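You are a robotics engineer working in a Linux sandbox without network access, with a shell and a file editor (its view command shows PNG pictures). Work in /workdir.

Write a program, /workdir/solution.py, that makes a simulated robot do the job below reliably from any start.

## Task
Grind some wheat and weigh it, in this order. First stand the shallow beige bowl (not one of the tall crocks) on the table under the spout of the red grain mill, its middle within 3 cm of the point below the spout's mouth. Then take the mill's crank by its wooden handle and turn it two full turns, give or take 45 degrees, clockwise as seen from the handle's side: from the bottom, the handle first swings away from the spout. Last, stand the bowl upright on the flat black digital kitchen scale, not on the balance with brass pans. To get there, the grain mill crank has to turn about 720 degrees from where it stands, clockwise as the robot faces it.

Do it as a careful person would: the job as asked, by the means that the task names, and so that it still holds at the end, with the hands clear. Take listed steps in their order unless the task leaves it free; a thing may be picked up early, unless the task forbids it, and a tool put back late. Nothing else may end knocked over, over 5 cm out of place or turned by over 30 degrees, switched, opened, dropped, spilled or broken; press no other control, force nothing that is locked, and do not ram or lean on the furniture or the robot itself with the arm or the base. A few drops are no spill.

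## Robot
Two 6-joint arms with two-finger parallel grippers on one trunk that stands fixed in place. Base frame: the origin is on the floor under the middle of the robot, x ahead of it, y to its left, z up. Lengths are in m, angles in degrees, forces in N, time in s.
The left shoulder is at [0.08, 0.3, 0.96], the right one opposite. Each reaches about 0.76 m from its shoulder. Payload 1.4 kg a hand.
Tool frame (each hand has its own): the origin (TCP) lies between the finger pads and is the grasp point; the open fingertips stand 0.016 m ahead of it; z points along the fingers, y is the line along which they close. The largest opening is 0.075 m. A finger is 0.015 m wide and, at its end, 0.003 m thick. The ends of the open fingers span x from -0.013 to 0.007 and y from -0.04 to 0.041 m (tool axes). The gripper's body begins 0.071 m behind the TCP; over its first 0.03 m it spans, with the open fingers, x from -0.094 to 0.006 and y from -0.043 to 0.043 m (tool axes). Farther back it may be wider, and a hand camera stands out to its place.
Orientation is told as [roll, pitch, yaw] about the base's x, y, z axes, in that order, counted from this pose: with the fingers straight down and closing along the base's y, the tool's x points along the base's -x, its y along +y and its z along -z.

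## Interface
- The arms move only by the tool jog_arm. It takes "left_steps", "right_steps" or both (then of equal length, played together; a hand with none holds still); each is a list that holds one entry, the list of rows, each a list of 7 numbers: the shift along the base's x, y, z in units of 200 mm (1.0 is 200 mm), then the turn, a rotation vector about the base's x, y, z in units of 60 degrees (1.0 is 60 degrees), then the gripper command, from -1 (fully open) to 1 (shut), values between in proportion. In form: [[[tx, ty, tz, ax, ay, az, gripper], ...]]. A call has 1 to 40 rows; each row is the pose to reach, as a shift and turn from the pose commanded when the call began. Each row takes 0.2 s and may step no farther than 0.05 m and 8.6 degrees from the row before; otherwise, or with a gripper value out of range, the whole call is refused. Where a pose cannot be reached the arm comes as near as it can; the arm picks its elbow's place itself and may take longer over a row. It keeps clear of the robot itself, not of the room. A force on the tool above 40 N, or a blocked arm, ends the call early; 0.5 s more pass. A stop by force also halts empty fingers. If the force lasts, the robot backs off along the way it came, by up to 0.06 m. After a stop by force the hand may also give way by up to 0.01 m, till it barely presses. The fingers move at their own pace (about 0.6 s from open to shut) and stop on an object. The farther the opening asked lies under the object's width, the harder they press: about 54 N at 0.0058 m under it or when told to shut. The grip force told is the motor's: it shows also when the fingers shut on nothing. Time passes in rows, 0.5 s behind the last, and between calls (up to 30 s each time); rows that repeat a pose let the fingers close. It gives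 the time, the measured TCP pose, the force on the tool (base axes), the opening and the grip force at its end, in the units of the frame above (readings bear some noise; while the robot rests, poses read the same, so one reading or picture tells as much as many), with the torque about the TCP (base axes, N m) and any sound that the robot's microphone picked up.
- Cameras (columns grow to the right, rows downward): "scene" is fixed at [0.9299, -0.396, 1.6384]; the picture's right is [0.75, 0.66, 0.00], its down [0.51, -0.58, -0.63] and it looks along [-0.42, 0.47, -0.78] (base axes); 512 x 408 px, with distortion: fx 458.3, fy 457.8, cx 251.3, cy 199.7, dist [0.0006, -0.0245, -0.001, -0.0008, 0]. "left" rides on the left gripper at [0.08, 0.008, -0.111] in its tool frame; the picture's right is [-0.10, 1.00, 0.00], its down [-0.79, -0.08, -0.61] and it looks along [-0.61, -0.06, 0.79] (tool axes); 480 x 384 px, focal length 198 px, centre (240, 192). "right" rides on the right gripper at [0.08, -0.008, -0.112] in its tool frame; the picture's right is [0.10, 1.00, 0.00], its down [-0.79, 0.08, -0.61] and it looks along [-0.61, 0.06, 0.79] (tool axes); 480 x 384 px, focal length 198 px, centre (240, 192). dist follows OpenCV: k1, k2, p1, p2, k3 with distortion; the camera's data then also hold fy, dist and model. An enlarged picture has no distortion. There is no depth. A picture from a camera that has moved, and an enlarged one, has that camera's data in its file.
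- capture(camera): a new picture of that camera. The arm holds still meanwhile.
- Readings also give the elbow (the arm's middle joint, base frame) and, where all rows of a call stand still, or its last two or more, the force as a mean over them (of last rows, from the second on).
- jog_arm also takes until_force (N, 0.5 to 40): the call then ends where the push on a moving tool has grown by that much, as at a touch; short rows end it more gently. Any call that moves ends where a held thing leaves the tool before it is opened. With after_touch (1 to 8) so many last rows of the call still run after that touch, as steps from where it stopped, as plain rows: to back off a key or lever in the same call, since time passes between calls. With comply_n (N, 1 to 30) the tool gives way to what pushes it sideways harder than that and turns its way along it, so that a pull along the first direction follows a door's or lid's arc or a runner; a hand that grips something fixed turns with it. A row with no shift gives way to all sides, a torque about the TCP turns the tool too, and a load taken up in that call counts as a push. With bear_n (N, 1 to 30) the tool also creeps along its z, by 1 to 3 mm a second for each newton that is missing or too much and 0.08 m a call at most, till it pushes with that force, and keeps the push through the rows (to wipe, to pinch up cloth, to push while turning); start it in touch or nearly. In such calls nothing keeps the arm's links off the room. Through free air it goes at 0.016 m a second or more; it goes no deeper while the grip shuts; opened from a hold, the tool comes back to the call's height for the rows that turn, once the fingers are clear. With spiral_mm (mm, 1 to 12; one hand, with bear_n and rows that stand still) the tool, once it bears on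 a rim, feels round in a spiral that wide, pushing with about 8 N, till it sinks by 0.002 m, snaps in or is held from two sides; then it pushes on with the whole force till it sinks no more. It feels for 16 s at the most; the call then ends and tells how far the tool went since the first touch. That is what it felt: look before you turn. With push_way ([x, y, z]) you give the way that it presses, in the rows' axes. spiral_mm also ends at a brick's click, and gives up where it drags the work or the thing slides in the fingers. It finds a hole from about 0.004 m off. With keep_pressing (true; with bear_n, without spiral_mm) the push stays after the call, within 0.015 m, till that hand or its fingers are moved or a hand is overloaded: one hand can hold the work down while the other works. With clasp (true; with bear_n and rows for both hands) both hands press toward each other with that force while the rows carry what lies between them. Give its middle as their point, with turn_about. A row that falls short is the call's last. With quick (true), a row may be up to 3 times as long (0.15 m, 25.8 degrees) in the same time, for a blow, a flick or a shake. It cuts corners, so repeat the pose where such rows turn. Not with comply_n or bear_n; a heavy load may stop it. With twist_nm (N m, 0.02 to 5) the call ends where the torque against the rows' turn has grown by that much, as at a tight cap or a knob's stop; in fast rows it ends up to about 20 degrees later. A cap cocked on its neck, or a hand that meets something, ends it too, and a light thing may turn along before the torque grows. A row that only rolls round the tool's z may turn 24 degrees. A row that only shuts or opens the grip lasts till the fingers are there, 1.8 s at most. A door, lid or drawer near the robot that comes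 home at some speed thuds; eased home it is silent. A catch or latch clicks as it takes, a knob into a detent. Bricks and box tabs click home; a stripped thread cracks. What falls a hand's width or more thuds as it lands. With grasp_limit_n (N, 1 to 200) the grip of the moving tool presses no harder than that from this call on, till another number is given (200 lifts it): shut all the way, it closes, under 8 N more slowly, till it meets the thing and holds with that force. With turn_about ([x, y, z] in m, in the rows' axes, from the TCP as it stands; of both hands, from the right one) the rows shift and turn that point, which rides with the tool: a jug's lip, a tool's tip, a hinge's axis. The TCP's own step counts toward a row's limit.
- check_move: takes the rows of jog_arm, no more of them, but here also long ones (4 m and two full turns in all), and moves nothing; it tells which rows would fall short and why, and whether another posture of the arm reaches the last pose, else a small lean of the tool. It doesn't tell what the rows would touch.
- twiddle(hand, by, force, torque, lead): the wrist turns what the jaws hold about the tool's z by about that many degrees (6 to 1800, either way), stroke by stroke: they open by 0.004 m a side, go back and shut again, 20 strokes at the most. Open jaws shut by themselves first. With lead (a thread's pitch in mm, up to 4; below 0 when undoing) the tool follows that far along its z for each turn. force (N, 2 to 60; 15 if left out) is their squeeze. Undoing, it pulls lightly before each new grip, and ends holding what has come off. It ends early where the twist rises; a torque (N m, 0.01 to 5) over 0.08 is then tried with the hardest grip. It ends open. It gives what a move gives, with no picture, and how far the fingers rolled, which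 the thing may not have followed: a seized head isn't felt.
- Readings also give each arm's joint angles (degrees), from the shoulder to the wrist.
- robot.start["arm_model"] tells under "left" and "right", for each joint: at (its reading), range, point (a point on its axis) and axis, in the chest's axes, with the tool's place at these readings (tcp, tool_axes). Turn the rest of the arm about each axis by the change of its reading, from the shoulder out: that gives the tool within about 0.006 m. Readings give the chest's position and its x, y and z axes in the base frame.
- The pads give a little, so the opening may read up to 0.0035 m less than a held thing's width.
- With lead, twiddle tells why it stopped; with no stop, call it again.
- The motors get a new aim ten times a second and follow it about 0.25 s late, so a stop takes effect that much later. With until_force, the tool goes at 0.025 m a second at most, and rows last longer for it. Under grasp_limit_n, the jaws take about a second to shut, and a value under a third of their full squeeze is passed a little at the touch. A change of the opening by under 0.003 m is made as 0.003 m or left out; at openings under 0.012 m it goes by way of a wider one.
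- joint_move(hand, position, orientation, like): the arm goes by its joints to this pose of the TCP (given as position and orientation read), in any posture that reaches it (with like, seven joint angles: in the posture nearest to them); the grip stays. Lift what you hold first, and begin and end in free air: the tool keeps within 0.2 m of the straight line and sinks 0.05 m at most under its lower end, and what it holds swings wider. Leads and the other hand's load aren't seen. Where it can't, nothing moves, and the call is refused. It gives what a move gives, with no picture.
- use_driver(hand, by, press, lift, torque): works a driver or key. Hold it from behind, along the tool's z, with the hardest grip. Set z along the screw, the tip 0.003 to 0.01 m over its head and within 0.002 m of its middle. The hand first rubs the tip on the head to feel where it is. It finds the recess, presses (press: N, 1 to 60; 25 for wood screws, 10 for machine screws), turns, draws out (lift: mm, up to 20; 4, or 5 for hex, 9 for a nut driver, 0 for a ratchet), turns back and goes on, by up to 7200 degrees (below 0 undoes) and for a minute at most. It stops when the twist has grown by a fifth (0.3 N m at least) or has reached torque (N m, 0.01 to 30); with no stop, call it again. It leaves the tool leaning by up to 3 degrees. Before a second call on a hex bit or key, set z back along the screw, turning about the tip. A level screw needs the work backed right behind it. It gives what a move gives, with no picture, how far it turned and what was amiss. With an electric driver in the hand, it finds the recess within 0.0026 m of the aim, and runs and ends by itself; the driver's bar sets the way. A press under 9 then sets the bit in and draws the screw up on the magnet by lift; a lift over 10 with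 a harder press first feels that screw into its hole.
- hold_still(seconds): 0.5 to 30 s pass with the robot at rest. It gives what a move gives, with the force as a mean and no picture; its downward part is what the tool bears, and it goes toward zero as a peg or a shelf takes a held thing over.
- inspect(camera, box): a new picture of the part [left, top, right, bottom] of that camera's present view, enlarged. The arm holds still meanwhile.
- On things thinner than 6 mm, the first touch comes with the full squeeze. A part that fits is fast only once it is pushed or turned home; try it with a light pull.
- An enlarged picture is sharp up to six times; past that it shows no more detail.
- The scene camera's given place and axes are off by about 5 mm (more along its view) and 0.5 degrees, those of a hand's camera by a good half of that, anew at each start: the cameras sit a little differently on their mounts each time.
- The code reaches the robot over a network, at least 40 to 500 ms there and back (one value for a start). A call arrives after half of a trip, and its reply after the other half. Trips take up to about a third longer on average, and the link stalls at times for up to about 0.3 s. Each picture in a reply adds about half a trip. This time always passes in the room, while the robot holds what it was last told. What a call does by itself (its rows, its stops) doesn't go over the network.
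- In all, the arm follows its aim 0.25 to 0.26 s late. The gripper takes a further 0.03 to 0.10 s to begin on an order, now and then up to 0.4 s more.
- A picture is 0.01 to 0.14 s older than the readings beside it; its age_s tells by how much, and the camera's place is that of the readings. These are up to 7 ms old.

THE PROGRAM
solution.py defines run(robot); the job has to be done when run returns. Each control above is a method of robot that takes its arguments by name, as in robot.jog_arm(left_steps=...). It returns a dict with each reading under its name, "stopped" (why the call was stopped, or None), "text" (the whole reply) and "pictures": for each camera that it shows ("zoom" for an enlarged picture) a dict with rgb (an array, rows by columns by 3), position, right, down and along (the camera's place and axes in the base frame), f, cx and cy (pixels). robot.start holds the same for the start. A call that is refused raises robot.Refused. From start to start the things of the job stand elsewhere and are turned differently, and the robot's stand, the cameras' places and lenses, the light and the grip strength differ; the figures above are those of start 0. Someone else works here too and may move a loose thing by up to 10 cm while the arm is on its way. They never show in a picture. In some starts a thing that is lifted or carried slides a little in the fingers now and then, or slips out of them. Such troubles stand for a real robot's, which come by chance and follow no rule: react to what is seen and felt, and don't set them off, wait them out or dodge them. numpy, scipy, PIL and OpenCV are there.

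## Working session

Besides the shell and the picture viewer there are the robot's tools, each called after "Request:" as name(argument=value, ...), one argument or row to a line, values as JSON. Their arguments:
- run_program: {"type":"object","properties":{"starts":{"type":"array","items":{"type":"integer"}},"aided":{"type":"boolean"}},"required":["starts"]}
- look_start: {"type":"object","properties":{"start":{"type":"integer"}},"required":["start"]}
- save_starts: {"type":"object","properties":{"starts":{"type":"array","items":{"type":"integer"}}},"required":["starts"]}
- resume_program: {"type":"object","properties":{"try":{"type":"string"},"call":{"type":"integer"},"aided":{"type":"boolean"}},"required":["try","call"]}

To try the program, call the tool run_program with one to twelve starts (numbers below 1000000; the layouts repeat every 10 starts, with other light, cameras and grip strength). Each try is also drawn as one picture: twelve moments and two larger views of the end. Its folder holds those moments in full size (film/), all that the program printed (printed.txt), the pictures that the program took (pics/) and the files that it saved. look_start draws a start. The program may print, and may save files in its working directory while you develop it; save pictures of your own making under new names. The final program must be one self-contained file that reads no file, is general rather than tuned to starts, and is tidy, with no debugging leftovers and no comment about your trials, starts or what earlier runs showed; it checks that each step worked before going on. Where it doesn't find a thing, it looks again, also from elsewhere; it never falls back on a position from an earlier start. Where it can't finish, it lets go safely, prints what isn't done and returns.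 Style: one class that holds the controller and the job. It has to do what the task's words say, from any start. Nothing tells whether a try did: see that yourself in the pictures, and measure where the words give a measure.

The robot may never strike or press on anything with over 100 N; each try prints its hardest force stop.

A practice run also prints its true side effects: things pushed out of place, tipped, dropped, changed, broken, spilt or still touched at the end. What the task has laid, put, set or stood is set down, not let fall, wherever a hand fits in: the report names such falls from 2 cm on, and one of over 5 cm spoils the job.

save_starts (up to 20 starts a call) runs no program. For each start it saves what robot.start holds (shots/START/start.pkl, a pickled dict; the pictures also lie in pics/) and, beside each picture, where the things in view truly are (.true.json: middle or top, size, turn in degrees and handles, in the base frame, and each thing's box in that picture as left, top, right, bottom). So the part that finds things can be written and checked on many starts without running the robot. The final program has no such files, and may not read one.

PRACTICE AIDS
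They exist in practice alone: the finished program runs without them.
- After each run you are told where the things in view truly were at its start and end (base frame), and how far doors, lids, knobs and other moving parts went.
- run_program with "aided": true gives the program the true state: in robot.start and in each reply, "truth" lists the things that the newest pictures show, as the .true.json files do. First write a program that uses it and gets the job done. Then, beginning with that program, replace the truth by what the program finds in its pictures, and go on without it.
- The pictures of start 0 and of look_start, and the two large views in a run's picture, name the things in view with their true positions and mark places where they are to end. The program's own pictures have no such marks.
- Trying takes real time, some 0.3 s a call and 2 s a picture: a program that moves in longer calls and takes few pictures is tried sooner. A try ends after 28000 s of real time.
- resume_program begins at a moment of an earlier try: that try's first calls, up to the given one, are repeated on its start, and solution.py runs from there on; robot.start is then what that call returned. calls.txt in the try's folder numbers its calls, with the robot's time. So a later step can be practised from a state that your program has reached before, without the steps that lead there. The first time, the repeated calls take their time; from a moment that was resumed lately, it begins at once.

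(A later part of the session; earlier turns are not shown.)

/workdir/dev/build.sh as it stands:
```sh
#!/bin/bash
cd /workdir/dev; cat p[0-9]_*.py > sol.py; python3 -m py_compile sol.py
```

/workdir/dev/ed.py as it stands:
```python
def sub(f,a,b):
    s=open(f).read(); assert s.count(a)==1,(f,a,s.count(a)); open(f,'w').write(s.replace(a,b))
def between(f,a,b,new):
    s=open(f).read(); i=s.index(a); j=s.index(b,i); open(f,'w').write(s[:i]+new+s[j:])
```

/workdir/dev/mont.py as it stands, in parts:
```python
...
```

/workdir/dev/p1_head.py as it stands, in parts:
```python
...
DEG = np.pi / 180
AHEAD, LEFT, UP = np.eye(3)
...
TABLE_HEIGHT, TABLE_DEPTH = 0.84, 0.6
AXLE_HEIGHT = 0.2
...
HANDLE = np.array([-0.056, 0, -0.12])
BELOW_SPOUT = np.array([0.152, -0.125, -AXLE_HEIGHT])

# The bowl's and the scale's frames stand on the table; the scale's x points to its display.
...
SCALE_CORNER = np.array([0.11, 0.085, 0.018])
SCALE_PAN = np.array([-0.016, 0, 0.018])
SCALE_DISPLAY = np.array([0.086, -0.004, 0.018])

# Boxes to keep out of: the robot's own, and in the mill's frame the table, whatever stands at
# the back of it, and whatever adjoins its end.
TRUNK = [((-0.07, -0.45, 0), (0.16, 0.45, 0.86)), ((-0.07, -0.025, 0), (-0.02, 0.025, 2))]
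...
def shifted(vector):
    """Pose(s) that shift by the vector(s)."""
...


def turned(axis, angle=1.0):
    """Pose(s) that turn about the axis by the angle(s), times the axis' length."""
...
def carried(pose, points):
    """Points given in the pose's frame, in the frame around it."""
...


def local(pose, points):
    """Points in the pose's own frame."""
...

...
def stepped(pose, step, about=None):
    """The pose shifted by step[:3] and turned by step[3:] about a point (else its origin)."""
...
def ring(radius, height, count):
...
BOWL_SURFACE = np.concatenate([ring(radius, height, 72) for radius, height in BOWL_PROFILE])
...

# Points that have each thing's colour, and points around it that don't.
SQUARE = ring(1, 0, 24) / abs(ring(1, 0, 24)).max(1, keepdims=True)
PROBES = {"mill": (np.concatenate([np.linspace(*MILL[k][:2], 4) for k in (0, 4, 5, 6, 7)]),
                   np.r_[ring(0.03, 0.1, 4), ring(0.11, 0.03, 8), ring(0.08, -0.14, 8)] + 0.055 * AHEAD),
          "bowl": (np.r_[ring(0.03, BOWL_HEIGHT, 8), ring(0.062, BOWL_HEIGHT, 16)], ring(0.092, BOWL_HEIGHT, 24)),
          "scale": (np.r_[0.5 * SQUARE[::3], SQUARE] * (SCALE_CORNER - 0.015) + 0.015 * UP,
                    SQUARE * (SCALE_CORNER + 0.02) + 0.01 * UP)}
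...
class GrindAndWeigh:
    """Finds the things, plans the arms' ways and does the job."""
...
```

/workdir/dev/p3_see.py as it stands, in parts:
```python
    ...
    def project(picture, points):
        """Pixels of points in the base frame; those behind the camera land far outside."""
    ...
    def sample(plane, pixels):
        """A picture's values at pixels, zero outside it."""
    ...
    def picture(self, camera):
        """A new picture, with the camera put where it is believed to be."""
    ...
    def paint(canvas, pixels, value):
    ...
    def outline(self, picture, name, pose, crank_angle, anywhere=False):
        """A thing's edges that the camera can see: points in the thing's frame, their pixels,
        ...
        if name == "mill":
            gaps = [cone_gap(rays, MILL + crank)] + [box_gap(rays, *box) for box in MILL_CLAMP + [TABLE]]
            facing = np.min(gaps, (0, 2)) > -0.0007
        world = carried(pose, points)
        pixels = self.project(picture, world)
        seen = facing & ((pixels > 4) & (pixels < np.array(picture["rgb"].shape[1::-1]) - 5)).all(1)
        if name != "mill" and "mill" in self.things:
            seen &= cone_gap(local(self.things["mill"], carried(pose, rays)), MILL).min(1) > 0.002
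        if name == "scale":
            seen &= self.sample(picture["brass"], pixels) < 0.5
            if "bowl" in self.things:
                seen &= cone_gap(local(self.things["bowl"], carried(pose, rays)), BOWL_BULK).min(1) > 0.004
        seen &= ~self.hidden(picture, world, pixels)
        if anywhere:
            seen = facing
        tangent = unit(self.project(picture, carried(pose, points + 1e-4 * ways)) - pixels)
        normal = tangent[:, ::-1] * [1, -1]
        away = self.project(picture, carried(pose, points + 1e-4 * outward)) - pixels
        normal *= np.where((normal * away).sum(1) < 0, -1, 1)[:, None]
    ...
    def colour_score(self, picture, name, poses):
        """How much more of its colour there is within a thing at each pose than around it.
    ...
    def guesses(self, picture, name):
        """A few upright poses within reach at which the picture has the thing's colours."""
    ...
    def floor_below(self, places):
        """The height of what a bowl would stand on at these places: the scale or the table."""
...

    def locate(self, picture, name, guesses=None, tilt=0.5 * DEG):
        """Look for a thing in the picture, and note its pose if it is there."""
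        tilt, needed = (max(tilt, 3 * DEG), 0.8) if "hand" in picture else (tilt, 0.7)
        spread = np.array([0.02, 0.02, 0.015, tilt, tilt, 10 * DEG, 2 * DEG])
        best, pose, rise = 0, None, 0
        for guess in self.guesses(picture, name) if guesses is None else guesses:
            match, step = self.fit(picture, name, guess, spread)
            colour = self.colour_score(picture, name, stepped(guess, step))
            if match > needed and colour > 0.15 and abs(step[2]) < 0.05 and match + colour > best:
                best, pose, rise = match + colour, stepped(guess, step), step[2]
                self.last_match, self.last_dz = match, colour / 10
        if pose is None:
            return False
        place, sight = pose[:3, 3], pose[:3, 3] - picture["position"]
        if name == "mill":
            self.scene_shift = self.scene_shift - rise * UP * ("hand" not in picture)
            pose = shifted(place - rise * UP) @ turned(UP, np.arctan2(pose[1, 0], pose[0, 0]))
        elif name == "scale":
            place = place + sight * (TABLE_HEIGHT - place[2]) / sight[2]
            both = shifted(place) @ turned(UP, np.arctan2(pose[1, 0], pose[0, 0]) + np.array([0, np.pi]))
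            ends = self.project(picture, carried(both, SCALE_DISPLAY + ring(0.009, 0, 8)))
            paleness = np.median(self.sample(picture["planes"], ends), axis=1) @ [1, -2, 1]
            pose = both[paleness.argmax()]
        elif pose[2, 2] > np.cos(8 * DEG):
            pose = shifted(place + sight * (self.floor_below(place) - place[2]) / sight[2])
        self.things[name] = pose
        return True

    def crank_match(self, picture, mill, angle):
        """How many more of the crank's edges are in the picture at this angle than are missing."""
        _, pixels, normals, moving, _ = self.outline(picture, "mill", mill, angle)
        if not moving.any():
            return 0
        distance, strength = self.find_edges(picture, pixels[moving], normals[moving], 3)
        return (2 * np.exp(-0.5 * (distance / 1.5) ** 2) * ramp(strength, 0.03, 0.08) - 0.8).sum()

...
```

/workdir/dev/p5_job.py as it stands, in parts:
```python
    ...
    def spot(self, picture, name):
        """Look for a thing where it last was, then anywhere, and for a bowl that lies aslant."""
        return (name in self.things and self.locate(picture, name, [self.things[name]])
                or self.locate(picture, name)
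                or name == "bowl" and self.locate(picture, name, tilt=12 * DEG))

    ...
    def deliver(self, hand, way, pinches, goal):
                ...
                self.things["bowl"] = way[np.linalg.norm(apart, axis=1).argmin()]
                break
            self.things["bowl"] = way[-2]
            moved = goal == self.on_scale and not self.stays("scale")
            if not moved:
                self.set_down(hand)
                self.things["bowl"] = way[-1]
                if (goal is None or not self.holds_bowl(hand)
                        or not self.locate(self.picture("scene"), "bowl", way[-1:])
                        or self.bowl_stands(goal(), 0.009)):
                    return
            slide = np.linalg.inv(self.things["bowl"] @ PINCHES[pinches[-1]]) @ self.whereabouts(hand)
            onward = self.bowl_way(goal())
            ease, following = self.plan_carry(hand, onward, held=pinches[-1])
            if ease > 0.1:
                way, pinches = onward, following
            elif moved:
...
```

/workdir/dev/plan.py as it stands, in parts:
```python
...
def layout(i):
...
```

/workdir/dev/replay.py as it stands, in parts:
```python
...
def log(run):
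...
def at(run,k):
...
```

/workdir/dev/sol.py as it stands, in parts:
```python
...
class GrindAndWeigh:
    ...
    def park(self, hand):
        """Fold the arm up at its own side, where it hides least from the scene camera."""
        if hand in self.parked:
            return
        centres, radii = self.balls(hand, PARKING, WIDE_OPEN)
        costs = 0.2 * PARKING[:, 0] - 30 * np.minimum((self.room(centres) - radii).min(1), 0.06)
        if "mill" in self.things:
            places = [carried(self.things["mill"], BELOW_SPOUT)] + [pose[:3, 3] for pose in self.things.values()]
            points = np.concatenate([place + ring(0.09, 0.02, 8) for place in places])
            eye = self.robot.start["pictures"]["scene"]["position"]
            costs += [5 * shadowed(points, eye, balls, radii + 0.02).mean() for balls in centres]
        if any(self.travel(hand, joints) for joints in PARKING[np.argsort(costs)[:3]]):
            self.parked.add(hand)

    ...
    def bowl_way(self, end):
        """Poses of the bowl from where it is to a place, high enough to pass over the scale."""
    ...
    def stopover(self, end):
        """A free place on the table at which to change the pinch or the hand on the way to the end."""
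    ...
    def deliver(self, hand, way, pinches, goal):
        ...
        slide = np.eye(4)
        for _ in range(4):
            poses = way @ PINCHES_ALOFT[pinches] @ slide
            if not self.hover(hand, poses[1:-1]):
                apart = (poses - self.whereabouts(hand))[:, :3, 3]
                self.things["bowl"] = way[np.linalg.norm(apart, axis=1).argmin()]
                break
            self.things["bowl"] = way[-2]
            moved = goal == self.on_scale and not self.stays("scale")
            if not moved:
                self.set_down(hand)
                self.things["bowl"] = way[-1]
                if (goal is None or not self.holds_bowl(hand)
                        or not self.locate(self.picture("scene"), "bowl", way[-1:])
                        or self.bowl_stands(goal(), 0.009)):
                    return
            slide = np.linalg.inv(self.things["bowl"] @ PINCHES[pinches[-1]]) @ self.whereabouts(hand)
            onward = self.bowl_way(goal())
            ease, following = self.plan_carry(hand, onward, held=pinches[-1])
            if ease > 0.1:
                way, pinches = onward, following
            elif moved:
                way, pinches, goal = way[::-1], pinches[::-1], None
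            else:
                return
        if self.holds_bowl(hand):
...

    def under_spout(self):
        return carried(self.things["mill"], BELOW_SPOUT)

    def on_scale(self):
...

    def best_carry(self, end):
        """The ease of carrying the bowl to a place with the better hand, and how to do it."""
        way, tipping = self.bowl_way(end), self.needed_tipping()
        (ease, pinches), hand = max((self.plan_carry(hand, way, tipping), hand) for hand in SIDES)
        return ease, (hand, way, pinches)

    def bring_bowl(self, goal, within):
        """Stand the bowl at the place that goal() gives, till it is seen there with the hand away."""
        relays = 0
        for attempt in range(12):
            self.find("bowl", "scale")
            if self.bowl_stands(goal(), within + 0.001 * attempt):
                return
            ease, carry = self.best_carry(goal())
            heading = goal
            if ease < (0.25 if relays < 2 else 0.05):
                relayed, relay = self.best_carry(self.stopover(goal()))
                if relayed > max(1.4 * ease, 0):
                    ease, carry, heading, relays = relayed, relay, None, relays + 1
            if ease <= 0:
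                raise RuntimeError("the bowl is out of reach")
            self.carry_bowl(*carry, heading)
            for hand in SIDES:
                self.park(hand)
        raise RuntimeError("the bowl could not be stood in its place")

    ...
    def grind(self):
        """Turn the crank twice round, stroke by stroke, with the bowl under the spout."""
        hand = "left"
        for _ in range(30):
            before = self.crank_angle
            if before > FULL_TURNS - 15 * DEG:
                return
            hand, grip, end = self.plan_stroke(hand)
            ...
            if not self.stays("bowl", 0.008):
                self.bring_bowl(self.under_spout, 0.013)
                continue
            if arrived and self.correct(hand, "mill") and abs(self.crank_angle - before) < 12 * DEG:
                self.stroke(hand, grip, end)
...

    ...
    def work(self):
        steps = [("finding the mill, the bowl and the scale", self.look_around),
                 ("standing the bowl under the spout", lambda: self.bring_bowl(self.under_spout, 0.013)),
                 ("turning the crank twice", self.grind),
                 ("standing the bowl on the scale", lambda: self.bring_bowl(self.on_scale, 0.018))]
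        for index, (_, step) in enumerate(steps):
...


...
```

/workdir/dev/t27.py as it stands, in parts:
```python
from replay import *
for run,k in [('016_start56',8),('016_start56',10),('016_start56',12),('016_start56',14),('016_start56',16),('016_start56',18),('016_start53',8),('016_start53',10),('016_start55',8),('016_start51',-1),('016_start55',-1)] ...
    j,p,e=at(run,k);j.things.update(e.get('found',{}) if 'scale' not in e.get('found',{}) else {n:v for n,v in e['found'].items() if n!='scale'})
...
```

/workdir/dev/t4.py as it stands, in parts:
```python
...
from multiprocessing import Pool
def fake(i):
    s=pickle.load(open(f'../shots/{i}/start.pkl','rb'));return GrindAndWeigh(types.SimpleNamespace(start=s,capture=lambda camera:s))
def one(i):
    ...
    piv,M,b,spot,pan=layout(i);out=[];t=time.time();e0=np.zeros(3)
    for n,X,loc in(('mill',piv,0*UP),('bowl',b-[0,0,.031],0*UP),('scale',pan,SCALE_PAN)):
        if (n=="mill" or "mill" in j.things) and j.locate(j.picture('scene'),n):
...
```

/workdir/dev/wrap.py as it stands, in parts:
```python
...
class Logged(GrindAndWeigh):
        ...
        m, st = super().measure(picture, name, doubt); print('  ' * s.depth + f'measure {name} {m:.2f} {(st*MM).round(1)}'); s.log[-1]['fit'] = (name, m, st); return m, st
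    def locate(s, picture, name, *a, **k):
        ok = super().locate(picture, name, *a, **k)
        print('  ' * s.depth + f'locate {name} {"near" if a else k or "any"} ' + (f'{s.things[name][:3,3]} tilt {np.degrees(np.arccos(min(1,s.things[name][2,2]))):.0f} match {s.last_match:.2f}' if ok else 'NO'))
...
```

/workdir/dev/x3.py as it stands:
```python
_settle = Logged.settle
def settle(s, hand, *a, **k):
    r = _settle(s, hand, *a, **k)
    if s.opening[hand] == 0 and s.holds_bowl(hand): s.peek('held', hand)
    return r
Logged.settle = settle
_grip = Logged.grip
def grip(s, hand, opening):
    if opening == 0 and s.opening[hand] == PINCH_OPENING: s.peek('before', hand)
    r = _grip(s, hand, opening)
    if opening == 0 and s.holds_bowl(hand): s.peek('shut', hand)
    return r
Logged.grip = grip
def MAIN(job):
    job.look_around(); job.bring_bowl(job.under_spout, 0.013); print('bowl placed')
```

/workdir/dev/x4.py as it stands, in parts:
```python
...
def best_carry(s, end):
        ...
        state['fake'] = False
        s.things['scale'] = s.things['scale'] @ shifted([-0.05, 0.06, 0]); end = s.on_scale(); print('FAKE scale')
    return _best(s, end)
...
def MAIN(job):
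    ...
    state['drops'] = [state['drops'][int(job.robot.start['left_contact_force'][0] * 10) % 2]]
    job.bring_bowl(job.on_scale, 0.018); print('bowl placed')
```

View /workdir/pics/mont.png

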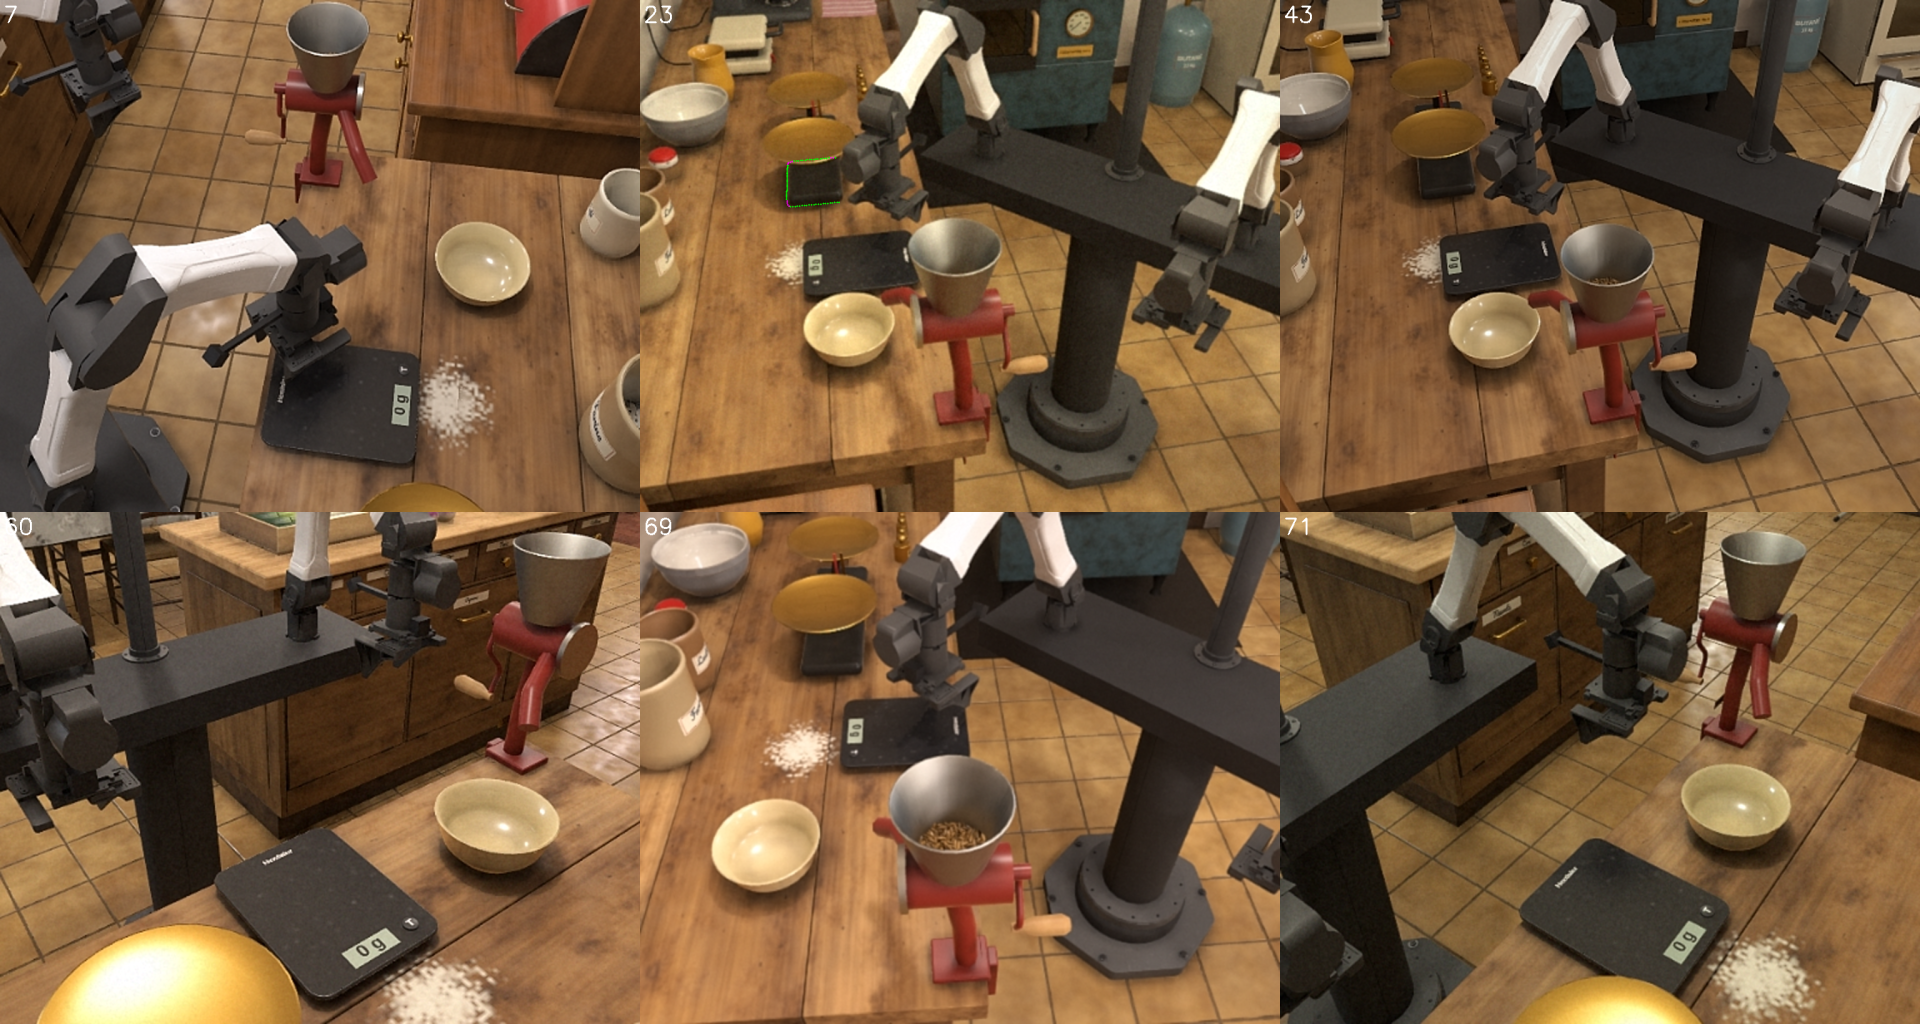

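```bash
cd /workdir/dev; export OMP_NUM_THREADS=1; cat > /tmp/e.py <<'EOF'
import sys; sys.path.insert(0,'/workdir/dev')
from ed import sub, between
sub('p3_see.py','''        if name == "scale":
            within = within / (1 - 0.85 * self.sample(picture["bowl"], inside).mean(-1))
''','''        if name == "scale" and "bowl" in self.things:
            cover = np.zeros_like(picture[name])
            self.paint(cover, self.project(picture, carried(self.things["bowl"], BOWL_SURFACE)), 1)
            within = within / (1 - 0.75 * self.sample(cover, inside).mean(-1))
''')
EOF
python3 /tmp/e.py; ./build.sh; python3 t27.py | cut -c1-150; python3 t4.py 'range(80)'; cat > t29.py <<'EOF'
from t4 import *
def pale(j,p,T):
    both=T@turned(UP,np.array([0,np.pi]));ends=j.project(p,carried(both,SCALE_DISPLAY+ring(0.009,0,8)))
    v=np.median(j.sample(p['planes'],ends),axis=1)@[1,-2,1]
    mid=np.median(j.sample(p['planes'],j.project(p,carried(T,PROBES['scale'][0]))),axis=0)@[1,-2,1]
    return v[0]-v[1],v[0]-mid
def two(i):
    j=fake(i);p=j.picture('scene');j.locate(p,'mill');p=j.picture('scene');j.locate(p,'bowl')
    return pale(j,p,j.things['scale']) if j.locate(p,'scale') else (9,9)
if __name__=='__main__':
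    A=np.array(Pool(2).map(two,range(80)));print(np.sort(A[:,0]).round(2));print(np.sort(A[:,1]).round(2),A[:,1].argsort()[:5])
EOF
python3 t29.py
```

```text
016_start56 8 scene True [-0.055 -2.523  0.   ] 0.85 [(10, 6, 0.63), (695, 76, 0.59), (697, 74, 0.57), (17, 34, 0.56), (18, 74, 0.55)] true score 0.59
016_start56 10 scene True [ 0.587 -3.53   0.   ] 0.95 [(10, 6, 0.63), (695, 76, 0.59), (17, 34, 0.57), (697, 74, 0.56), (19, 14, 0.56)] true score 0.5
016_start56 12 scene True [3.35  1.258 0.   ] 0.87 [(27, 24, 0.68), (20, 74, 0.64), (10, 6, 0.63), (26, 14, 0.62), (38, 14, 0.61)] true score 0.64
016_start56 14 left False   [(99, 16, 1.15), (73, 26, 1.12), (88, 4, 1.03), (57, 26, 0.98), (82, 46, 0.96)] true score 0.29
016_start56 16 scene True [3.632 1.549 0.   ] 0.77 [(27, 24, 0.68), (20, 74, 0.64), (10, 6, 0.62), (38, 14, 0.62), (9, 14, 0.62)] true score 0.63
016_start56 18 left True [-21.249 -14.469   0.   ] 0.95 [(45, 6, 1.05), (38, 14, 0.99), (38, 26, 0.94), (20, 6, 0.92), (40, 4, 0.9)] true score 0.63
016_start53 8 scene False   [(17, 15, 0.92), (35, 5, 0.85), (31, 35, 0.8), (22, 15, 0.8), (16, 45, 0.77)] true score 0.74
016_start53 10 scene True [-0.956  1.918  0.   ] 0.98 [(17, 15, 0.96), (17, 5, 0.93), (28, 5, 0.89), (12, 15, 0.83), (22, 35, 0.82)] true score 0.86
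016_start55 8 scene True [ 0.004 -0.244  0.   ] 0.96 [(1, 5, 0.94), (16, 15, 0.78), (12, 15, 0.73), (8, 25, 0.71), (24, 5, 0.7)] true score 0.93
016_start51 -1 scene True [ 0.332 -0.211  0.   ] 0.95 [(2, 10, 0.77), (10, 0, 0.74), (18, 0, 0.69), (78, 0, 0.65), (34, 90, 0.64)] true score 0.7
016_start55 -1 scene True [ 0.122 -0.177  0.   ] 0.97 [(8, 5, 0.9), (17, 5, 0.75), (12, 15, 0.7), (25, 55, 0.7), (33, 85, 0.7)] true score 0.8
time 1.4442291408777237
median [[0.9, 1.45, -1.26, -0.12, 77.67], [0.96, -2.51, 1.67, 0.0, 93.7], [0.97, -0.46, 1.92, 0.15, 87.01]]
median abs [[0.9, 4.99, 3.9, 0.31, 77.67], [0.96, 2.52, 2.48, 0.0, 93.7], [0.97, 2.17, 3.38, 0.3, 87.01]]
p90 [[0.93, 11.03, 11.75, 0.84, 85.11], [0.99, 5.24, 5.41, 0.0, 98.25], [0.99, 6.61, 7.07, 0.65, 97.25]]
7 [[0.92, 10.22, 6.12, -0.04, 79.98], [0.94, -1.94, 0.34, 0.0, 86.27], [0.0, 99.0, 99.0, 99.0, 0.0]]
25 [[0.91, 6.27, 4.65, 0.84, 78.56], [0.98, 0.45, 3.82, 0.0, 86.11], [0.97, 12.28, 11.33, 0.19, 91.3]]
69 [[0.87, 1.55, 1.67, 0.16, 53.29], [0.94, -0.58, 4.52, 0.0, 83.07], [0.0, 99.0, 99.0, 99.0, 0.0]]
[0.4  0.41 0.42 0.42 0.45 0.45 0.46 0.46 0.46 0.46 0.46 0.48 0.48 0.49
 0.49 0.49 0.49 0.5  0.5  0.5  0.5  0.51 0.51 0.51 0.52 0.52 0.52 0.52
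 0.52 0.52 0.52 0.52 0.53 0.53 0.53 0.54 0.54 0.55 0.55 0.56 0.56 0.56
 0.58 0.59 0.59 0.59 0.59 0.59 0.61 0.61 0.61 0.61 0.61 0.61 0.62 0.62
 0.63 0.64 0.65 0.66 0.66 0.7  0.7  0.73 0.76 0.77 0.77 0.78 0.8  0.81
 0.81 0.83 0.86 0.91 0.98 1.   1.1  2.   9.   9.  ]
[0.51 0.51 0.54 0.56 0.57 0.57 0.59 0.59 0.6  0.6  0.6  0.6  0.6  0.61
 0.61 0.62 0.62 0.62 0.62 0.62 0.63 0.63 0.63 0.63 0.63 0.64 0.64 0.64
 0.64 0.64 0.64 0.64 0.64 0.64 0.65 0.65 0.66 0.66 0.66 0.66 0.67 0.67
 0.67 0.68 0.68 0.68 0.69 0.69 0.69 0.69 0.69 0.7  0.7  0.71 0.72 0.72
 0.72 0.73 0.74 0.74 0.75 0.77 0.78 0.78 0.79 0.79 0.79 0.8  0.8  0.81
 0.81 0.82 0.83 0.83 0.89 0.91 0.91 0.91 9.   9.  ] [38 21 66 48 36]
```

```bash
cd /workdir/dev; export OMP_NUM_THREADS=1; cat > t29.py <<'EOF'
from t4 import *
from replay import at,log
def pale(j,p,T):
    both=T@turned(UP,np.array([0,np.pi]));ends=j.project(p,carried(both,SCALE_DISPLAY+ring(0.009,0,8)))
    out=[]
    for w in ([1,-2,1],[1,-2,0],[1,-2,-.5]):
        v=np.median(j.sample(p['planes'],ends),axis=1)@w
        mid=np.median(j.sample(p['planes'],j.project(p,carried(T,PROBES['scale'][0])))@w)
        out+=[v[0]-v[1],v[0]-mid,v[1]-mid]
    return out
def two(i):
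    j=fake(i);p=j.picture('scene');j.locate(p,'mill');p=j.picture('scene');j.locate(p,'bowl')
    return pale(j,p,j.things['scale']) if j.locate(p,'scale') else [np.nan]*9
if __name__=='__main__':
    np.set_printoptions(suppress=True,linewidth=200,precision=2)
    A=np.array(Pool(2).map(two,range(80)));print(np.nanpercentile(A,[0,5,50,95,100],axis=0))
    for run,k in [('016_start56',8),('016_start56',12),('016_start56',18),('016_start53',8),('016_start53',10),('016_start55',8),('016_start51',-1),('016_start55',-1)]:
        j,p,e=at(run,k);print(run,k,np.array(pale(j,p,log(run)[1]['found']['scale'])))
    for i in (23,43,69,3):
        j=fake(i);p=j.picture('scene');j.locate(p,'mill');p=j.picture('scene')
        for d in ([0.26,-0.66,-.2],[0.25,-0.68,-.2]):
            if j.locate(p,'scale',[j.things['mill']@shifted(d)@turned(UP,np.pi/2)]): print('false',i,j.last_match,np.array(pale(j,p,j.things['scale'])))
EOF
python3 t29.py
```

```text
[[ 0.4   0.5  -1.21  0.34  0.45 -1.37  0.3   0.44 -1.45]
 [ 0.45  0.56 -0.24  0.38  0.53 -0.3   0.34  0.5  -0.32]
 [ 0.55  0.67  0.13  0.49  0.62  0.15  0.45  0.6   0.16]
 [ 0.92  0.88  0.3   0.92  0.82  0.3   0.92  0.78  0.31]
 [ 2.    0.93  0.38  2.07  0.85  0.39  2.1   0.81  0.4 ]]
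016_start56 8 [0.38 0.59 0.21 0.57 0.73 0.17 0.66 0.75 0.09]
016_start56 12 [0.07 0.39 0.32 0.21 0.5  0.29 0.28 0.54 0.26]
016_start56 18 [ 0.27  0.26 -0.01  0.3   0.3  -0.01  0.32  0.3  -0.02]
016_start53 8 [0.21 0.59 0.38 0.37 0.62 0.26 0.44 0.59 0.14]
016_start53 10 [0.16 0.63 0.47 0.29 0.65 0.36 0.36 0.62 0.26]
016_start55 8 [ 0.67  0.66 -0.01  0.65  0.64 -0.01  0.64  0.64 -0.  ]
016_start51 -1 [ 0.25  0.26  0.01  0.49  0.48 -0.01  0.62  0.5  -0.12]
016_start55 -1 [0.23 0.34 0.11 0.43 0.49 0.05 0.53 0.53 0.  ]
```

```bash
cd /workdir/dev; export OMP_NUM_THREADS=1; cat > /tmp/e.py <<'EOF'
import sys; sys.path.insert(0,'/workdir/dev')
from ed import sub, between
between('p3_see.py','    def locate(','    def crank_match','''    def display_contrast(self, picture, scale):
        """How much paler the scale is where its display should be than at its other end."""
        ends = carried(scale @ turned(UP, np.array([0, np.pi])), SCALE_DISPLAY + ring(0.009, 0, 8))
        planes = np.median(self.sample(picture["planes"], self.project(picture, ends)), axis=1)
        return (planes[0] - planes[1]) @ [1, -2, 0]

    def locate(self, picture, name, near=None, tilt=0.5 * DEG):
        """Look for a thing in the picture, near a pose or anywhere. If it is there, note its pose."""
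        tilt, needed = (max(tilt, 3 * DEG), 0.8) if "hand" in picture else (tilt, 0.7)
        spread = np.array([0.02, 0.02, 0.015, tilt, tilt, 10 * DEG, 2 * DEG])
        best, pose, rise = 0, None, 0
        for guess in self.guesses(picture, name) if near is None else [near]:
            match, step = self.fit(picture, name, guess, spread)
            fitted = stepped(guess, step)
            if name == "scale" and near is None:
                contrast = self.display_contrast(picture, fitted)
                if abs(contrast) < 0.15:
                    continue
                fitted = fitted @ turned(UP, np.pi * (contrast < 0))
            colour = self.colour_score(picture, name, fitted)
            if match > needed and colour > 0.15 and abs(step[2]) < 0.05 and match + colour > best:
                best, pose, rise = match + colour, fitted, step[2]
        if pose is None:
            return False
        place, sight = pose[:3, 3], pose[:3, 3] - picture["position"]
        heading = turned(UP, np.arctan2(pose[1, 0], pose[0, 0]))
        if name == "mill":
            self.scene_shift = self.scene_shift - rise * UP * ("hand" not in picture)
            pose = shifted(place - rise * UP) @ heading
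        elif name == "scale":
            pose = shifted(place + sight * (TABLE_HEIGHT - place[2]) / sight[2]) @ heading
        elif pose[2, 2] > np.cos(8 * DEG):
            pose = shifted(place + sight * (self.floor_below(place) - place[2]) / sight[2])
        self.things[name] = pose
        return True

''')
sub('p5_job.py','self.locate(picture, name, [self.things[name]])','self.locate(picture, name, self.things[name])')
sub('p5_job.py','''self.locate(self.picture("scene"), "bowl", way[-1:])''','''self.locate(self.picture("scene"), "bowl", way[-1])''')
# dev-only: remember the best match from outside
sub('wrap.py','''    def locate(s, picture, name, *a, **k):
''','''    def fit(s, *a, **k):
        r = super().fit(*a, **k); s.last_match = max(s.last_match, r[0]); return r
    def locate(s, picture, name, *a, **k):
        s.last_match = 0
''')
sub('t4.py','def fake(i):','''_fit,_loc=GrindAndWeigh.fit,GrindAndWeigh.locate
def fit(s,*a,**k):
    r=_fit(s,*a,**k);s.last_match=max(getattr(s,'last_match',0),r[0]);return r
def loc(s,*a,**k):
    s.last_match=s.last_dz=0;return _loc(s,*a,**k)
GrindAndWeigh.fit,GrindAndWeigh.locate=fit,loc
def fake(i):''')
sub('t27.py','from replay import *','from replay import *\nimport t4')
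EOF
python3 /tmp/e.py; ./build.sh; python3 t27.py | cut -c1-90; python3 t4.py 'range(80)'; cat > t30.py <<'EOF'
from t4 import *
# would anything else pass for the scale if the true one were hidden?
def two(i):
    j=fake(i);p=j.picture('scene');j.locate(p,'mill');p=j.picture('scene');j.locate(p,'bowl')
    piv,M,b,spot,pan=layout(i);px=j.project(p,pan+ring(.16,0,20)+j.things['mill'][:3,3]-piv)
    j.paint(p['scale'],px,0)
    if j.locate(p,'scale'):
        e=np.linalg.norm(carried(j.things['scale'],SCALE_PAN)-pan)
        if e>.04: print(i,'false',local(j.things['mill'],j.things['scale'][:3,3]).round(2),round(j.last_match,2),round(j.display_contrast(p,j.things['scale']),2),round(float(j.colour_score(p,'scale',j.things['scale'])),2),'share',round(j.outline(p,'scale',j.things['scale'],0)[4],2),flush=True)
if __name__=='__main__': Pool(2).map(two,range(80))
EOF
python3 t30.py
```

```text
016_start56 8 scene True [-0.055 -2.523  0.   ] 0.85 [(10, 6, 0.63), (695, 76, 0.59), (697
016_start56 10 scene True [ 0.587 -3.53   0.   ] 0.95 [(10, 6, 0.63), (695, 76, 0.59), (17
016_start56 12 scene True [3.35  1.258 0.   ] 0.89 [(27, 24, 0.68), (20, 74, 0.64), (10, 6
016_start56 14 left False   [(99, 16, 1.15), (73, 26, 1.12), (88, 4, 1.03), (57, 26, 0.98)
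016_start56 16 scene True [3.632 1.549 0.   ] 0.78 [(27, 24, 0.68), (20, 74, 0.64), (10, 6
016_start56 18 left True [-21.249 -14.469   0.   ] 0.95 [(45, 6, 1.05), (38, 14, 0.99), (3
016_start53 8 scene False   [(17, 15, 0.92), (35, 5, 0.85), (31, 35, 0.8), (22, 15, 0.8), 
016_start53 10 scene True [-0.956  1.918  0.   ] 0.98 [(17, 15, 0.96), (17, 5, 0.93), (28,
016_start55 8 scene True [ 0.004 -0.244  0.   ] 0.96 [(1, 5, 0.94), (16, 15, 0.78), (12, 1
016_start51 -1 scene True [ 0.332 -0.211  0.   ] 0.95 [(2, 10, 0.77), (10, 0, 0.74), (18, 
016_start55 -1 scene True [ 0.122 -0.177  0.   ] 0.97 [(8, 5, 0.9), (17, 5, 0.75), (12, 15
time 1.4188094288110733
median [[0.9, 1.45, -1.26, -0.12, 0.0], [0.96, -2.51, 1.67, 0.0, 0.0], [0.97, -0.46, 1.92, 0.15, 0.0]]
median abs [[0.9, 4.99, 3.9, 0.31, 0.0], [0.96, 2.52, 2.48, 0.0, 0.0], [0.97, 2.17, 3.38, 0.3, 0.0]]
p90 [[0.93, 11.03, 11.75, 0.84, 0.0], [0.99, 5.24, 5.41, 0.0, 0.0], [1.0, 6.61, 7.07, 0.65, 0.0]]
7 [[0.92, 10.22, 6.12, -0.04, 0.0], [0.95, -1.94, 0.34, 0.0, 0.0], [0.0, 99.0, 99.0, 99.0, 0.0]]
25 [[0.91, 6.27, 4.65, 0.84, 0.0], [0.98, 0.45, 3.82, 0.0, 0.0], [0.97, 12.28, 11.33, 0.19, 0.0]]
69 [[0.87, 1.55, 1.67, 0.16, 0.0], [0.94, -0.58, 4.52, 0.0, 0.0], [0.0, 99.0, 99.0, 99.0, 0.0]]
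11 false [ 0.28 -0.72 -0.2 ] 0.77 0.82 0.33 share 0.48
31 false [ 0.28 -0.71 -0.2 ] 0.81 0.9 0.29 share 0.48
25 false [ 0.28 -0.7  -0.2 ] 0.72 0.49 0.53 share 1.0
53 false [ 0.28 -0.7  -0.2 ] 0.88 0.43 0.46 share 0.63
43 false [ 0.56 -1.15 -0.2 ] 0.75 0.21 0.68 share 0.6
63 false [ 0.24 -0.72 -0.2 ] 0.8 0.26 0.36 share 0.61
```

```bash
cd /workdir/dev; export OMP_NUM_THREADS=1; cat > /tmp/e.py <<'EOF'
import sys; sys.path.insert(0,'/workdir/dev')
from ed import sub, between
between('p3_see.py','    def display_contrast(','    def locate(','''    def by_display(self, picture, scale):
        """The scale's pose with x toward its pale display, or None if neither end shows one."""
        both = scale @ turned(UP, np.array([0, np.pi]))
        ends, body = (
            np.median(self.sample(picture["planes"], self.project(picture, points)) @ [1, -2, 0], -1)
            for points in (carried(both, SCALE_DISPLAY), carried(scale, PROBES["scale"][0])))
        return both[ends.argmax()] if ends.max() > body + 0.28 else None

''')
sub('p3_see.py','''                contrast = self.display_contrast(picture, fitted)
                if abs(contrast) < 0.15:
                    continue
                fitted = fitted @ turned(UP, np.pi * (contrast < 0))
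''','''                fitted = self.by_display(picture, fitted)
                if fitted is None:
                    continue
''')
sub('p1_head.py','SCALE_DISPLAY = np.array([0.086, -0.004, 0.018])\n','')
sub('p1_head.py','''
# Points that have each''','''SCALE_DISPLAY = ring(0.009, 0.018, 8) + [0.086, -0.004, 0]

# Points that have each''')
sub('t30.py',"round(j.display_contrast(p,j.things['scale']),2),","")
EOF
python3 /tmp/e.py; ./build.sh; python3 t27.py | cut -c1-70; python3 t4.py 'range(80)' | tail -4; python3 t30.py
```

```text
016_start56 8 scene True [-0.055 -2.523  0.   ] 0.85 [(10, 6, 0.63), (
016_start56 10 scene True [ 0.587 -3.53   0.   ] 0.95 [(10, 6, 0.63), 
016_start56 12 scene True [3.35  1.258 0.   ] 0.89 [(27, 24, 0.68), (2
016_start56 14 left False   [(99, 16, 1.15), (73, 26, 1.12), (88, 4, 1
016_start56 16 scene True [3.632 1.549 0.   ] 0.78 [(27, 24, 0.68), (2
016_start56 18 left True [-21.249 -14.469   0.   ] 0.95 [(45, 6, 1.05)
016_start53 8 scene False   [(17, 15, 0.92), (35, 5, 0.85), (31, 35, 0
016_start53 10 scene True [-0.956  1.918  0.   ] 0.98 [(17, 15, 0.96),
016_start55 8 scene True [ 0.004 -0.244  0.   ] 0.96 [(1, 5, 0.94), (1
016_start51 -1 scene True [ 0.332 -0.211  0.   ] 0.95 [(2, 10, 0.77), 
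016_start55 -1 scene True [ 0.122 -0.177  0.   ] 0.97 [(8, 5, 0.9), (1
p90 [[0.93, 11.03, 11.75, 0.84, 0.0], [0.99, 5.24, 5.41, 0.0, 0.0], [1.0, 6.61, 7.07, 0.65, 0.0]]
7 [[0.92, 10.22, 6.12, -0.04, 0.0], [0.95, -1.94, 0.34, 0.0, 0.0], [0.0, 99.0, 99.0, 99.0, 0.0]]
25 [[0.91, 6.27, 4.65, 0.84, 0.0], [0.98, 0.45, 3.82, 0.0, 0.0], [0.97, 12.28, 11.33, 0.19, 0.0]]
69 [[0.87, 1.55, 1.67, 0.16, 0.0], [0.94, -0.58, 4.52, 0.0, 0.0], [0.0, 99.0, 99.0, 99.0, 0.0]]
11 false [ 0.28 -0.72 -0.2 ] 0.77 0.33 share 0.48
31 false [ 0.28 -0.71 -0.2 ] 0.81 0.29 share 0.48
```

```bash
cd /workdir/dev; export OMP_NUM_THREADS=1; cat > /tmp/e.py <<'EOF'
import sys; sys.path.insert(0,'/workdir/dev')
from ed import sub, between
sub('p1_head.py','''
# Boxes to keep out of''','''
# The bowl's goals: where it is to stand in the frame of the mill or the scale, and how exactly.
PLACES = {"mill": np.array([0.152, -0.125, -AXLE_HEIGHT]), "scale": np.array([-0.016, 0, 0.018])}
TOLERANCES = {"mill": 0.013, "scale": 0.019}

# Boxes to keep out of''')
sub('p1_head.py','BELOW_SPOUT = np.array([0.152, -0.125, -AXLE_HEIGHT])\n','')
sub('p1_head.py','SCALE_PAN = np.array([-0.016, 0, 0.018])\n','')
sub('p4_move.py','''[carried(self.things["mill"], BELOW_SPOUT)]''','''[self.place("mill")]''')
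sub('p5_job.py','goal == self.on_scale and','goal == "scale" and')
sub('p5_job.py','self.bowl_stands(goal(), 0.009)','self.bowl_stands(goal, 0.7)')
sub('p5_job.py','onward = self.bowl_way(goal())','onward = self.bowl_way(self.place(goal))')
between('p5_job.py','    def under_spout(','    def best_carry','''    def place(self, goal):
        """The place below the mill's spout, or the middle of the scale's pan."""
        return carried(self.things[goal], PLACES[goal])

    def bowl_stands(self, goal, leniency):
        bowl = self.things["bowl"]
        miss = np.linalg.norm(bowl[:3, 3] - self.place(goal))
        return miss < leniency * TOLERANCES[goal] and bowl[2, 2] > np.cos(DEG)

''')
sub('p5_job.py','''    def bring_bowl(self, goal, within):
        """Stand the bowl at the place that goal() gives, till it is seen there with the hand away."""''','''    def bring_bowl(self, goal):
        """Stand the bowl at the goal, again till it is seen there with the hands away."""''')
sub('p5_job.py','self.bowl_stands(goal(), within + 0.001 * attempt)','self.bowl_stands(goal, 1 + 0.07 * attempt)')
sub('p5_job.py','ease, carry = self.best_carry(goal())','ease, carry = self.best_carry(self.place(goal))')
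sub('p5_job.py','self.stopover(goal())','self.stopover(self.place(goal))')
sub('p5_job.py','''                self.bring_bowl(self.under_spout, 0.013)
''','''                self.bring_bowl("mill")
''')
sub('p5_job.py','self.bring_bowl(self.under_spout, 0.013))','self.bring_bowl("mill"))')
sub('p5_job.py','self.bring_bowl(self.on_scale, 0.018))','self.bring_bowl("scale"))')
sub('t4.py',"pan,SCALE_PAN)","pan,PLACES['scale'])")
sub('t30.py',"SCALE_PAN","PLACES['scale']")
sub('x3.py',"job.bring_bowl(job.under_spout, 0.013)","job.bring_bowl('mill')")
sub('x4.py',"job.bring_bowl(job.on_scale, 0.018)","job.bring_bowl('scale')")
sub('x4.py',"s.on_scale()","s.place('scale')")
EOF
python3 /tmp/e.py; ./build.sh; awk 'length>100{print FILENAME": "FNR": "length}' p?_*.py | wc -l; awk 'length>100{print FILENAME": "FNR": "$0}' p?_*.py; python3 -m pyflakes sol.py 2>&1 | head; which black autopep8 flake8 pycodestyle
```

```text
45
p1_head.py: 184:                    np.r_[ring(0.03, 0.1, 4), ring(0.11, 0.03, 8), ring(0.08, -0.14, 8)] + 0.055 * AHEAD),
p1_head.py: 185:           "bowl": (np.r_[ring(0.03, BOWL_HEIGHT, 8), ring(0.062, BOWL_HEIGHT, 16)], ring(0.092, BOWL_HEIGHT, 24)),
p1_head.py: 205: PINCH_CHANGES = np.array([(-righting, 0, swivel) for righting in (0, 1) for swivel in (0, 1, -1, 2, -2)])
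p1_head.py: 213: HANDLE_GRIPS = np.array([shifted(HANDLE) @ turned(AHEAD, roll * DEG) @ turned(LEFT, (90 + lean) * DEG)
p3_see.py: 46:         picture.update({name: change[:3, :3] @ picture[name] for name in ("right", "down", "along")},
p3_see.py: 94:         loop = surface[cv2.convexHull(np.float32(rays[:, :2] / rays[:, 2:]), returnPoints=False)[:, 0]]
p3_see.py: 125:             gaps = [cone_gap(rays, MILL + crank)] + [box_gap(rays, *box) for box in MILL_CLAMP + [TABLE]]
p3_see.py: 135:                 seen &= cone_gap(local(self.things["bowl"], carried(pose, rays)), BOWL_BULK).min(1) > 0.004
p3_see.py: 160:         profile = self.sample(picture["planes"], pixels[:, None] + normals[:, None] * steps[:, None])
p3_see.py: 171:         the crank, each likely within its spread. Gives the share of edges that match, and the step."""
p3_see.py: 185:                 moved = np.where(moving[:, None], carried(turned(AHEAD, trial[6] - start), points), points)
p3_see.py: 206:         for pose, pixels in zip(poses, self.project(picture, carried(poses, np.concatenate(parts)))):
p3_see.py: 208:             for k in np.argsort(-np.linalg.norm(middles - local(pose, picture["position"]), axis=1)):
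p3_see.py: 218:         within, around = (self.sample(picture[name], pixels).mean(-1) for pixels in (inside, outside))
p3_see.py: 265:             np.median(self.sample(picture["planes"], self.project(picture, points)) @ [1, -2, 0], -1)
p3_see.py: 270:         """Look for a thing in the picture, near a pose or anywhere. If it is there, note its pose."""
p3_see.py: 309:         points, _, normals, moving, _ = self.outline(picture, name, pose, self.crank_angle, anywhere=True)
p3_see.py: 313:             planes = cv2.GaussianBlur(np.dstack([picture[name], picture["planes"]]), (0, 0), width / 2.5)
p3_see.py: 315:             pixels = self.project(picture, carried(shifted(eye + steps[:, :3]) @ turned(steps[:, 3:]), points))
p3_see.py: 316:             contrast = self.sample(planes, pixels - width * normals) - self.sample(planes, pixels + width * normals)
p3_see.py: 317:             evidence = contrast[..., 0] + 2 * np.minimum(np.linalg.norm(contrast[..., 1:], axis=-1), 0.2)
p3_see.py: 319:             scores = (in_view * (evidence - 0.25)).mean(1) - 0.003 * ((steps / spread[:6]) ** 2).sum(1)
p3_see.py: 343:         """The crank's angle in the picture, likely near the last one known, and how well it shows."""
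p3_see.py: 345:         matches = [self.crank_match(picture, mill, self.crank_angle + turn) - 12 * turn ** 2 for turn in turns]
p4_move.py: 9:             boxes = MILL_CLAMP + SURROUNDINGS + self.beyond_scale + [TABLE] * ("table" not in ignore)
p4_move.py: 56:             return np.linspace(start, end, int(np.linalg.norm((end - start) * JOINT_LEVER) / 0.015) + 2)
p4_move.py: 59:             nodes = ends[0] + np.clip(self.random.uniform(-0.4, 1.4, (count, 1)), 0, 1) * (goal - ends[0])
p4_move.py: 60:             nodes += self.random.normal(size=(count, 6)) * self.random.uniform(0.05, 0.7, (count, 1))
p4_move.py: 80:                         skip = next(k for k in reversed(range(len(legs))) if k == 0 or free(legs[k]).all())
p4_move.py: 97:             count = int(max(np.linalg.norm(step[:3]) / pace, np.linalg.norm(step[3:]) / (7 * DEG))) + 1
p4_move.py: 101:             rows = [[*(difference(self.aim[hand], pose) / ROW_UNITS).tolist(), grip] for pose in part]
p5_job.py: 10:         """Find things from the scene camera, again with the arms folded away, then from the hands."""
p5_job.py: 55:         """The least ease on the way and the best pinch for each of its poses, from one that is held."""
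p5_job.py: 59:         ease[-1] = np.where(TIPPINGS[:count] > 0, -1, np.resize(self.pinch_ease(hand, way[-1]), count))
p5_job.py: 67:             options = total[NEXT_PINCHES[:changes, :count]] + 0.004 * PINCH_CHANGES[:changes, 2:] ** 2
p5_job.py: 76:         """A free place on the table at which to change the pinch or the hand on the way to the end."""
p5_job.py: 85:         places = places[self.room(places[:, None] + BOWL_SURFACE[::6], ["bowl", "table"]).min(1) > 0.02]
p5_job.py: 88:         costs = [np.exp(-6 * np.minimum(here, between).max()) + np.exp(-6 * np.minimum(between, there).max())
p5_job.py: 150:             slide = np.linalg.inv(self.things["bowl"] @ PINCHES[pinches[-1]]) @ self.whereabouts(hand)
p5_job.py: 217:         free = np.array([np.minimum(*(self.ease(hand, near, WIDE_OPEN, ["crank"]) for near in (poses, backed)))
p5_job.py: 219:         dislike = np.array([self.disliked_grips[hand] + 0.1 * (hand != last_hand) for hand in SIDES])
p5_job.py: 234:                     costs[start], strokes[start] = cost, (list(SIDES)[side], HANDLE_GRIPS[grip], end * grid)
p5_job.py: 247:         """Lead the held handle round till the crank is felt to be at an angle, or doesn't follow."""
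p5_job.py: 300:         far_side = local(self.things["mill"], carried(self.things["scale"], SCALE_SURFACE))[:, 1].min()
p5_job.py: 322:                 print(f"Stopped: {trouble}. Not done:", "; ".join(name for name, _ in steps[index:]))
python3.13: No module named pyflakeswhich: no black in (/usr/local/sbin:/usr/local/bin:/usr/sbin:/usr/bin:/sbin:/bin)
which: no autopep8 in (/usr/local/sbin:/usr/local/bin:/usr/sbin:/usr/bin:/sbin:/bin)
which: no flake8 in (/usr/local/sbin:/usr/local/bin:/usr/sbin:/usr/bin:/sbin:/bin)
which: no pycodestyle in (/usr/local/sbin:/usr/local/bin:/usr/sbin:/usr/bin:/sbin:/bin)
```

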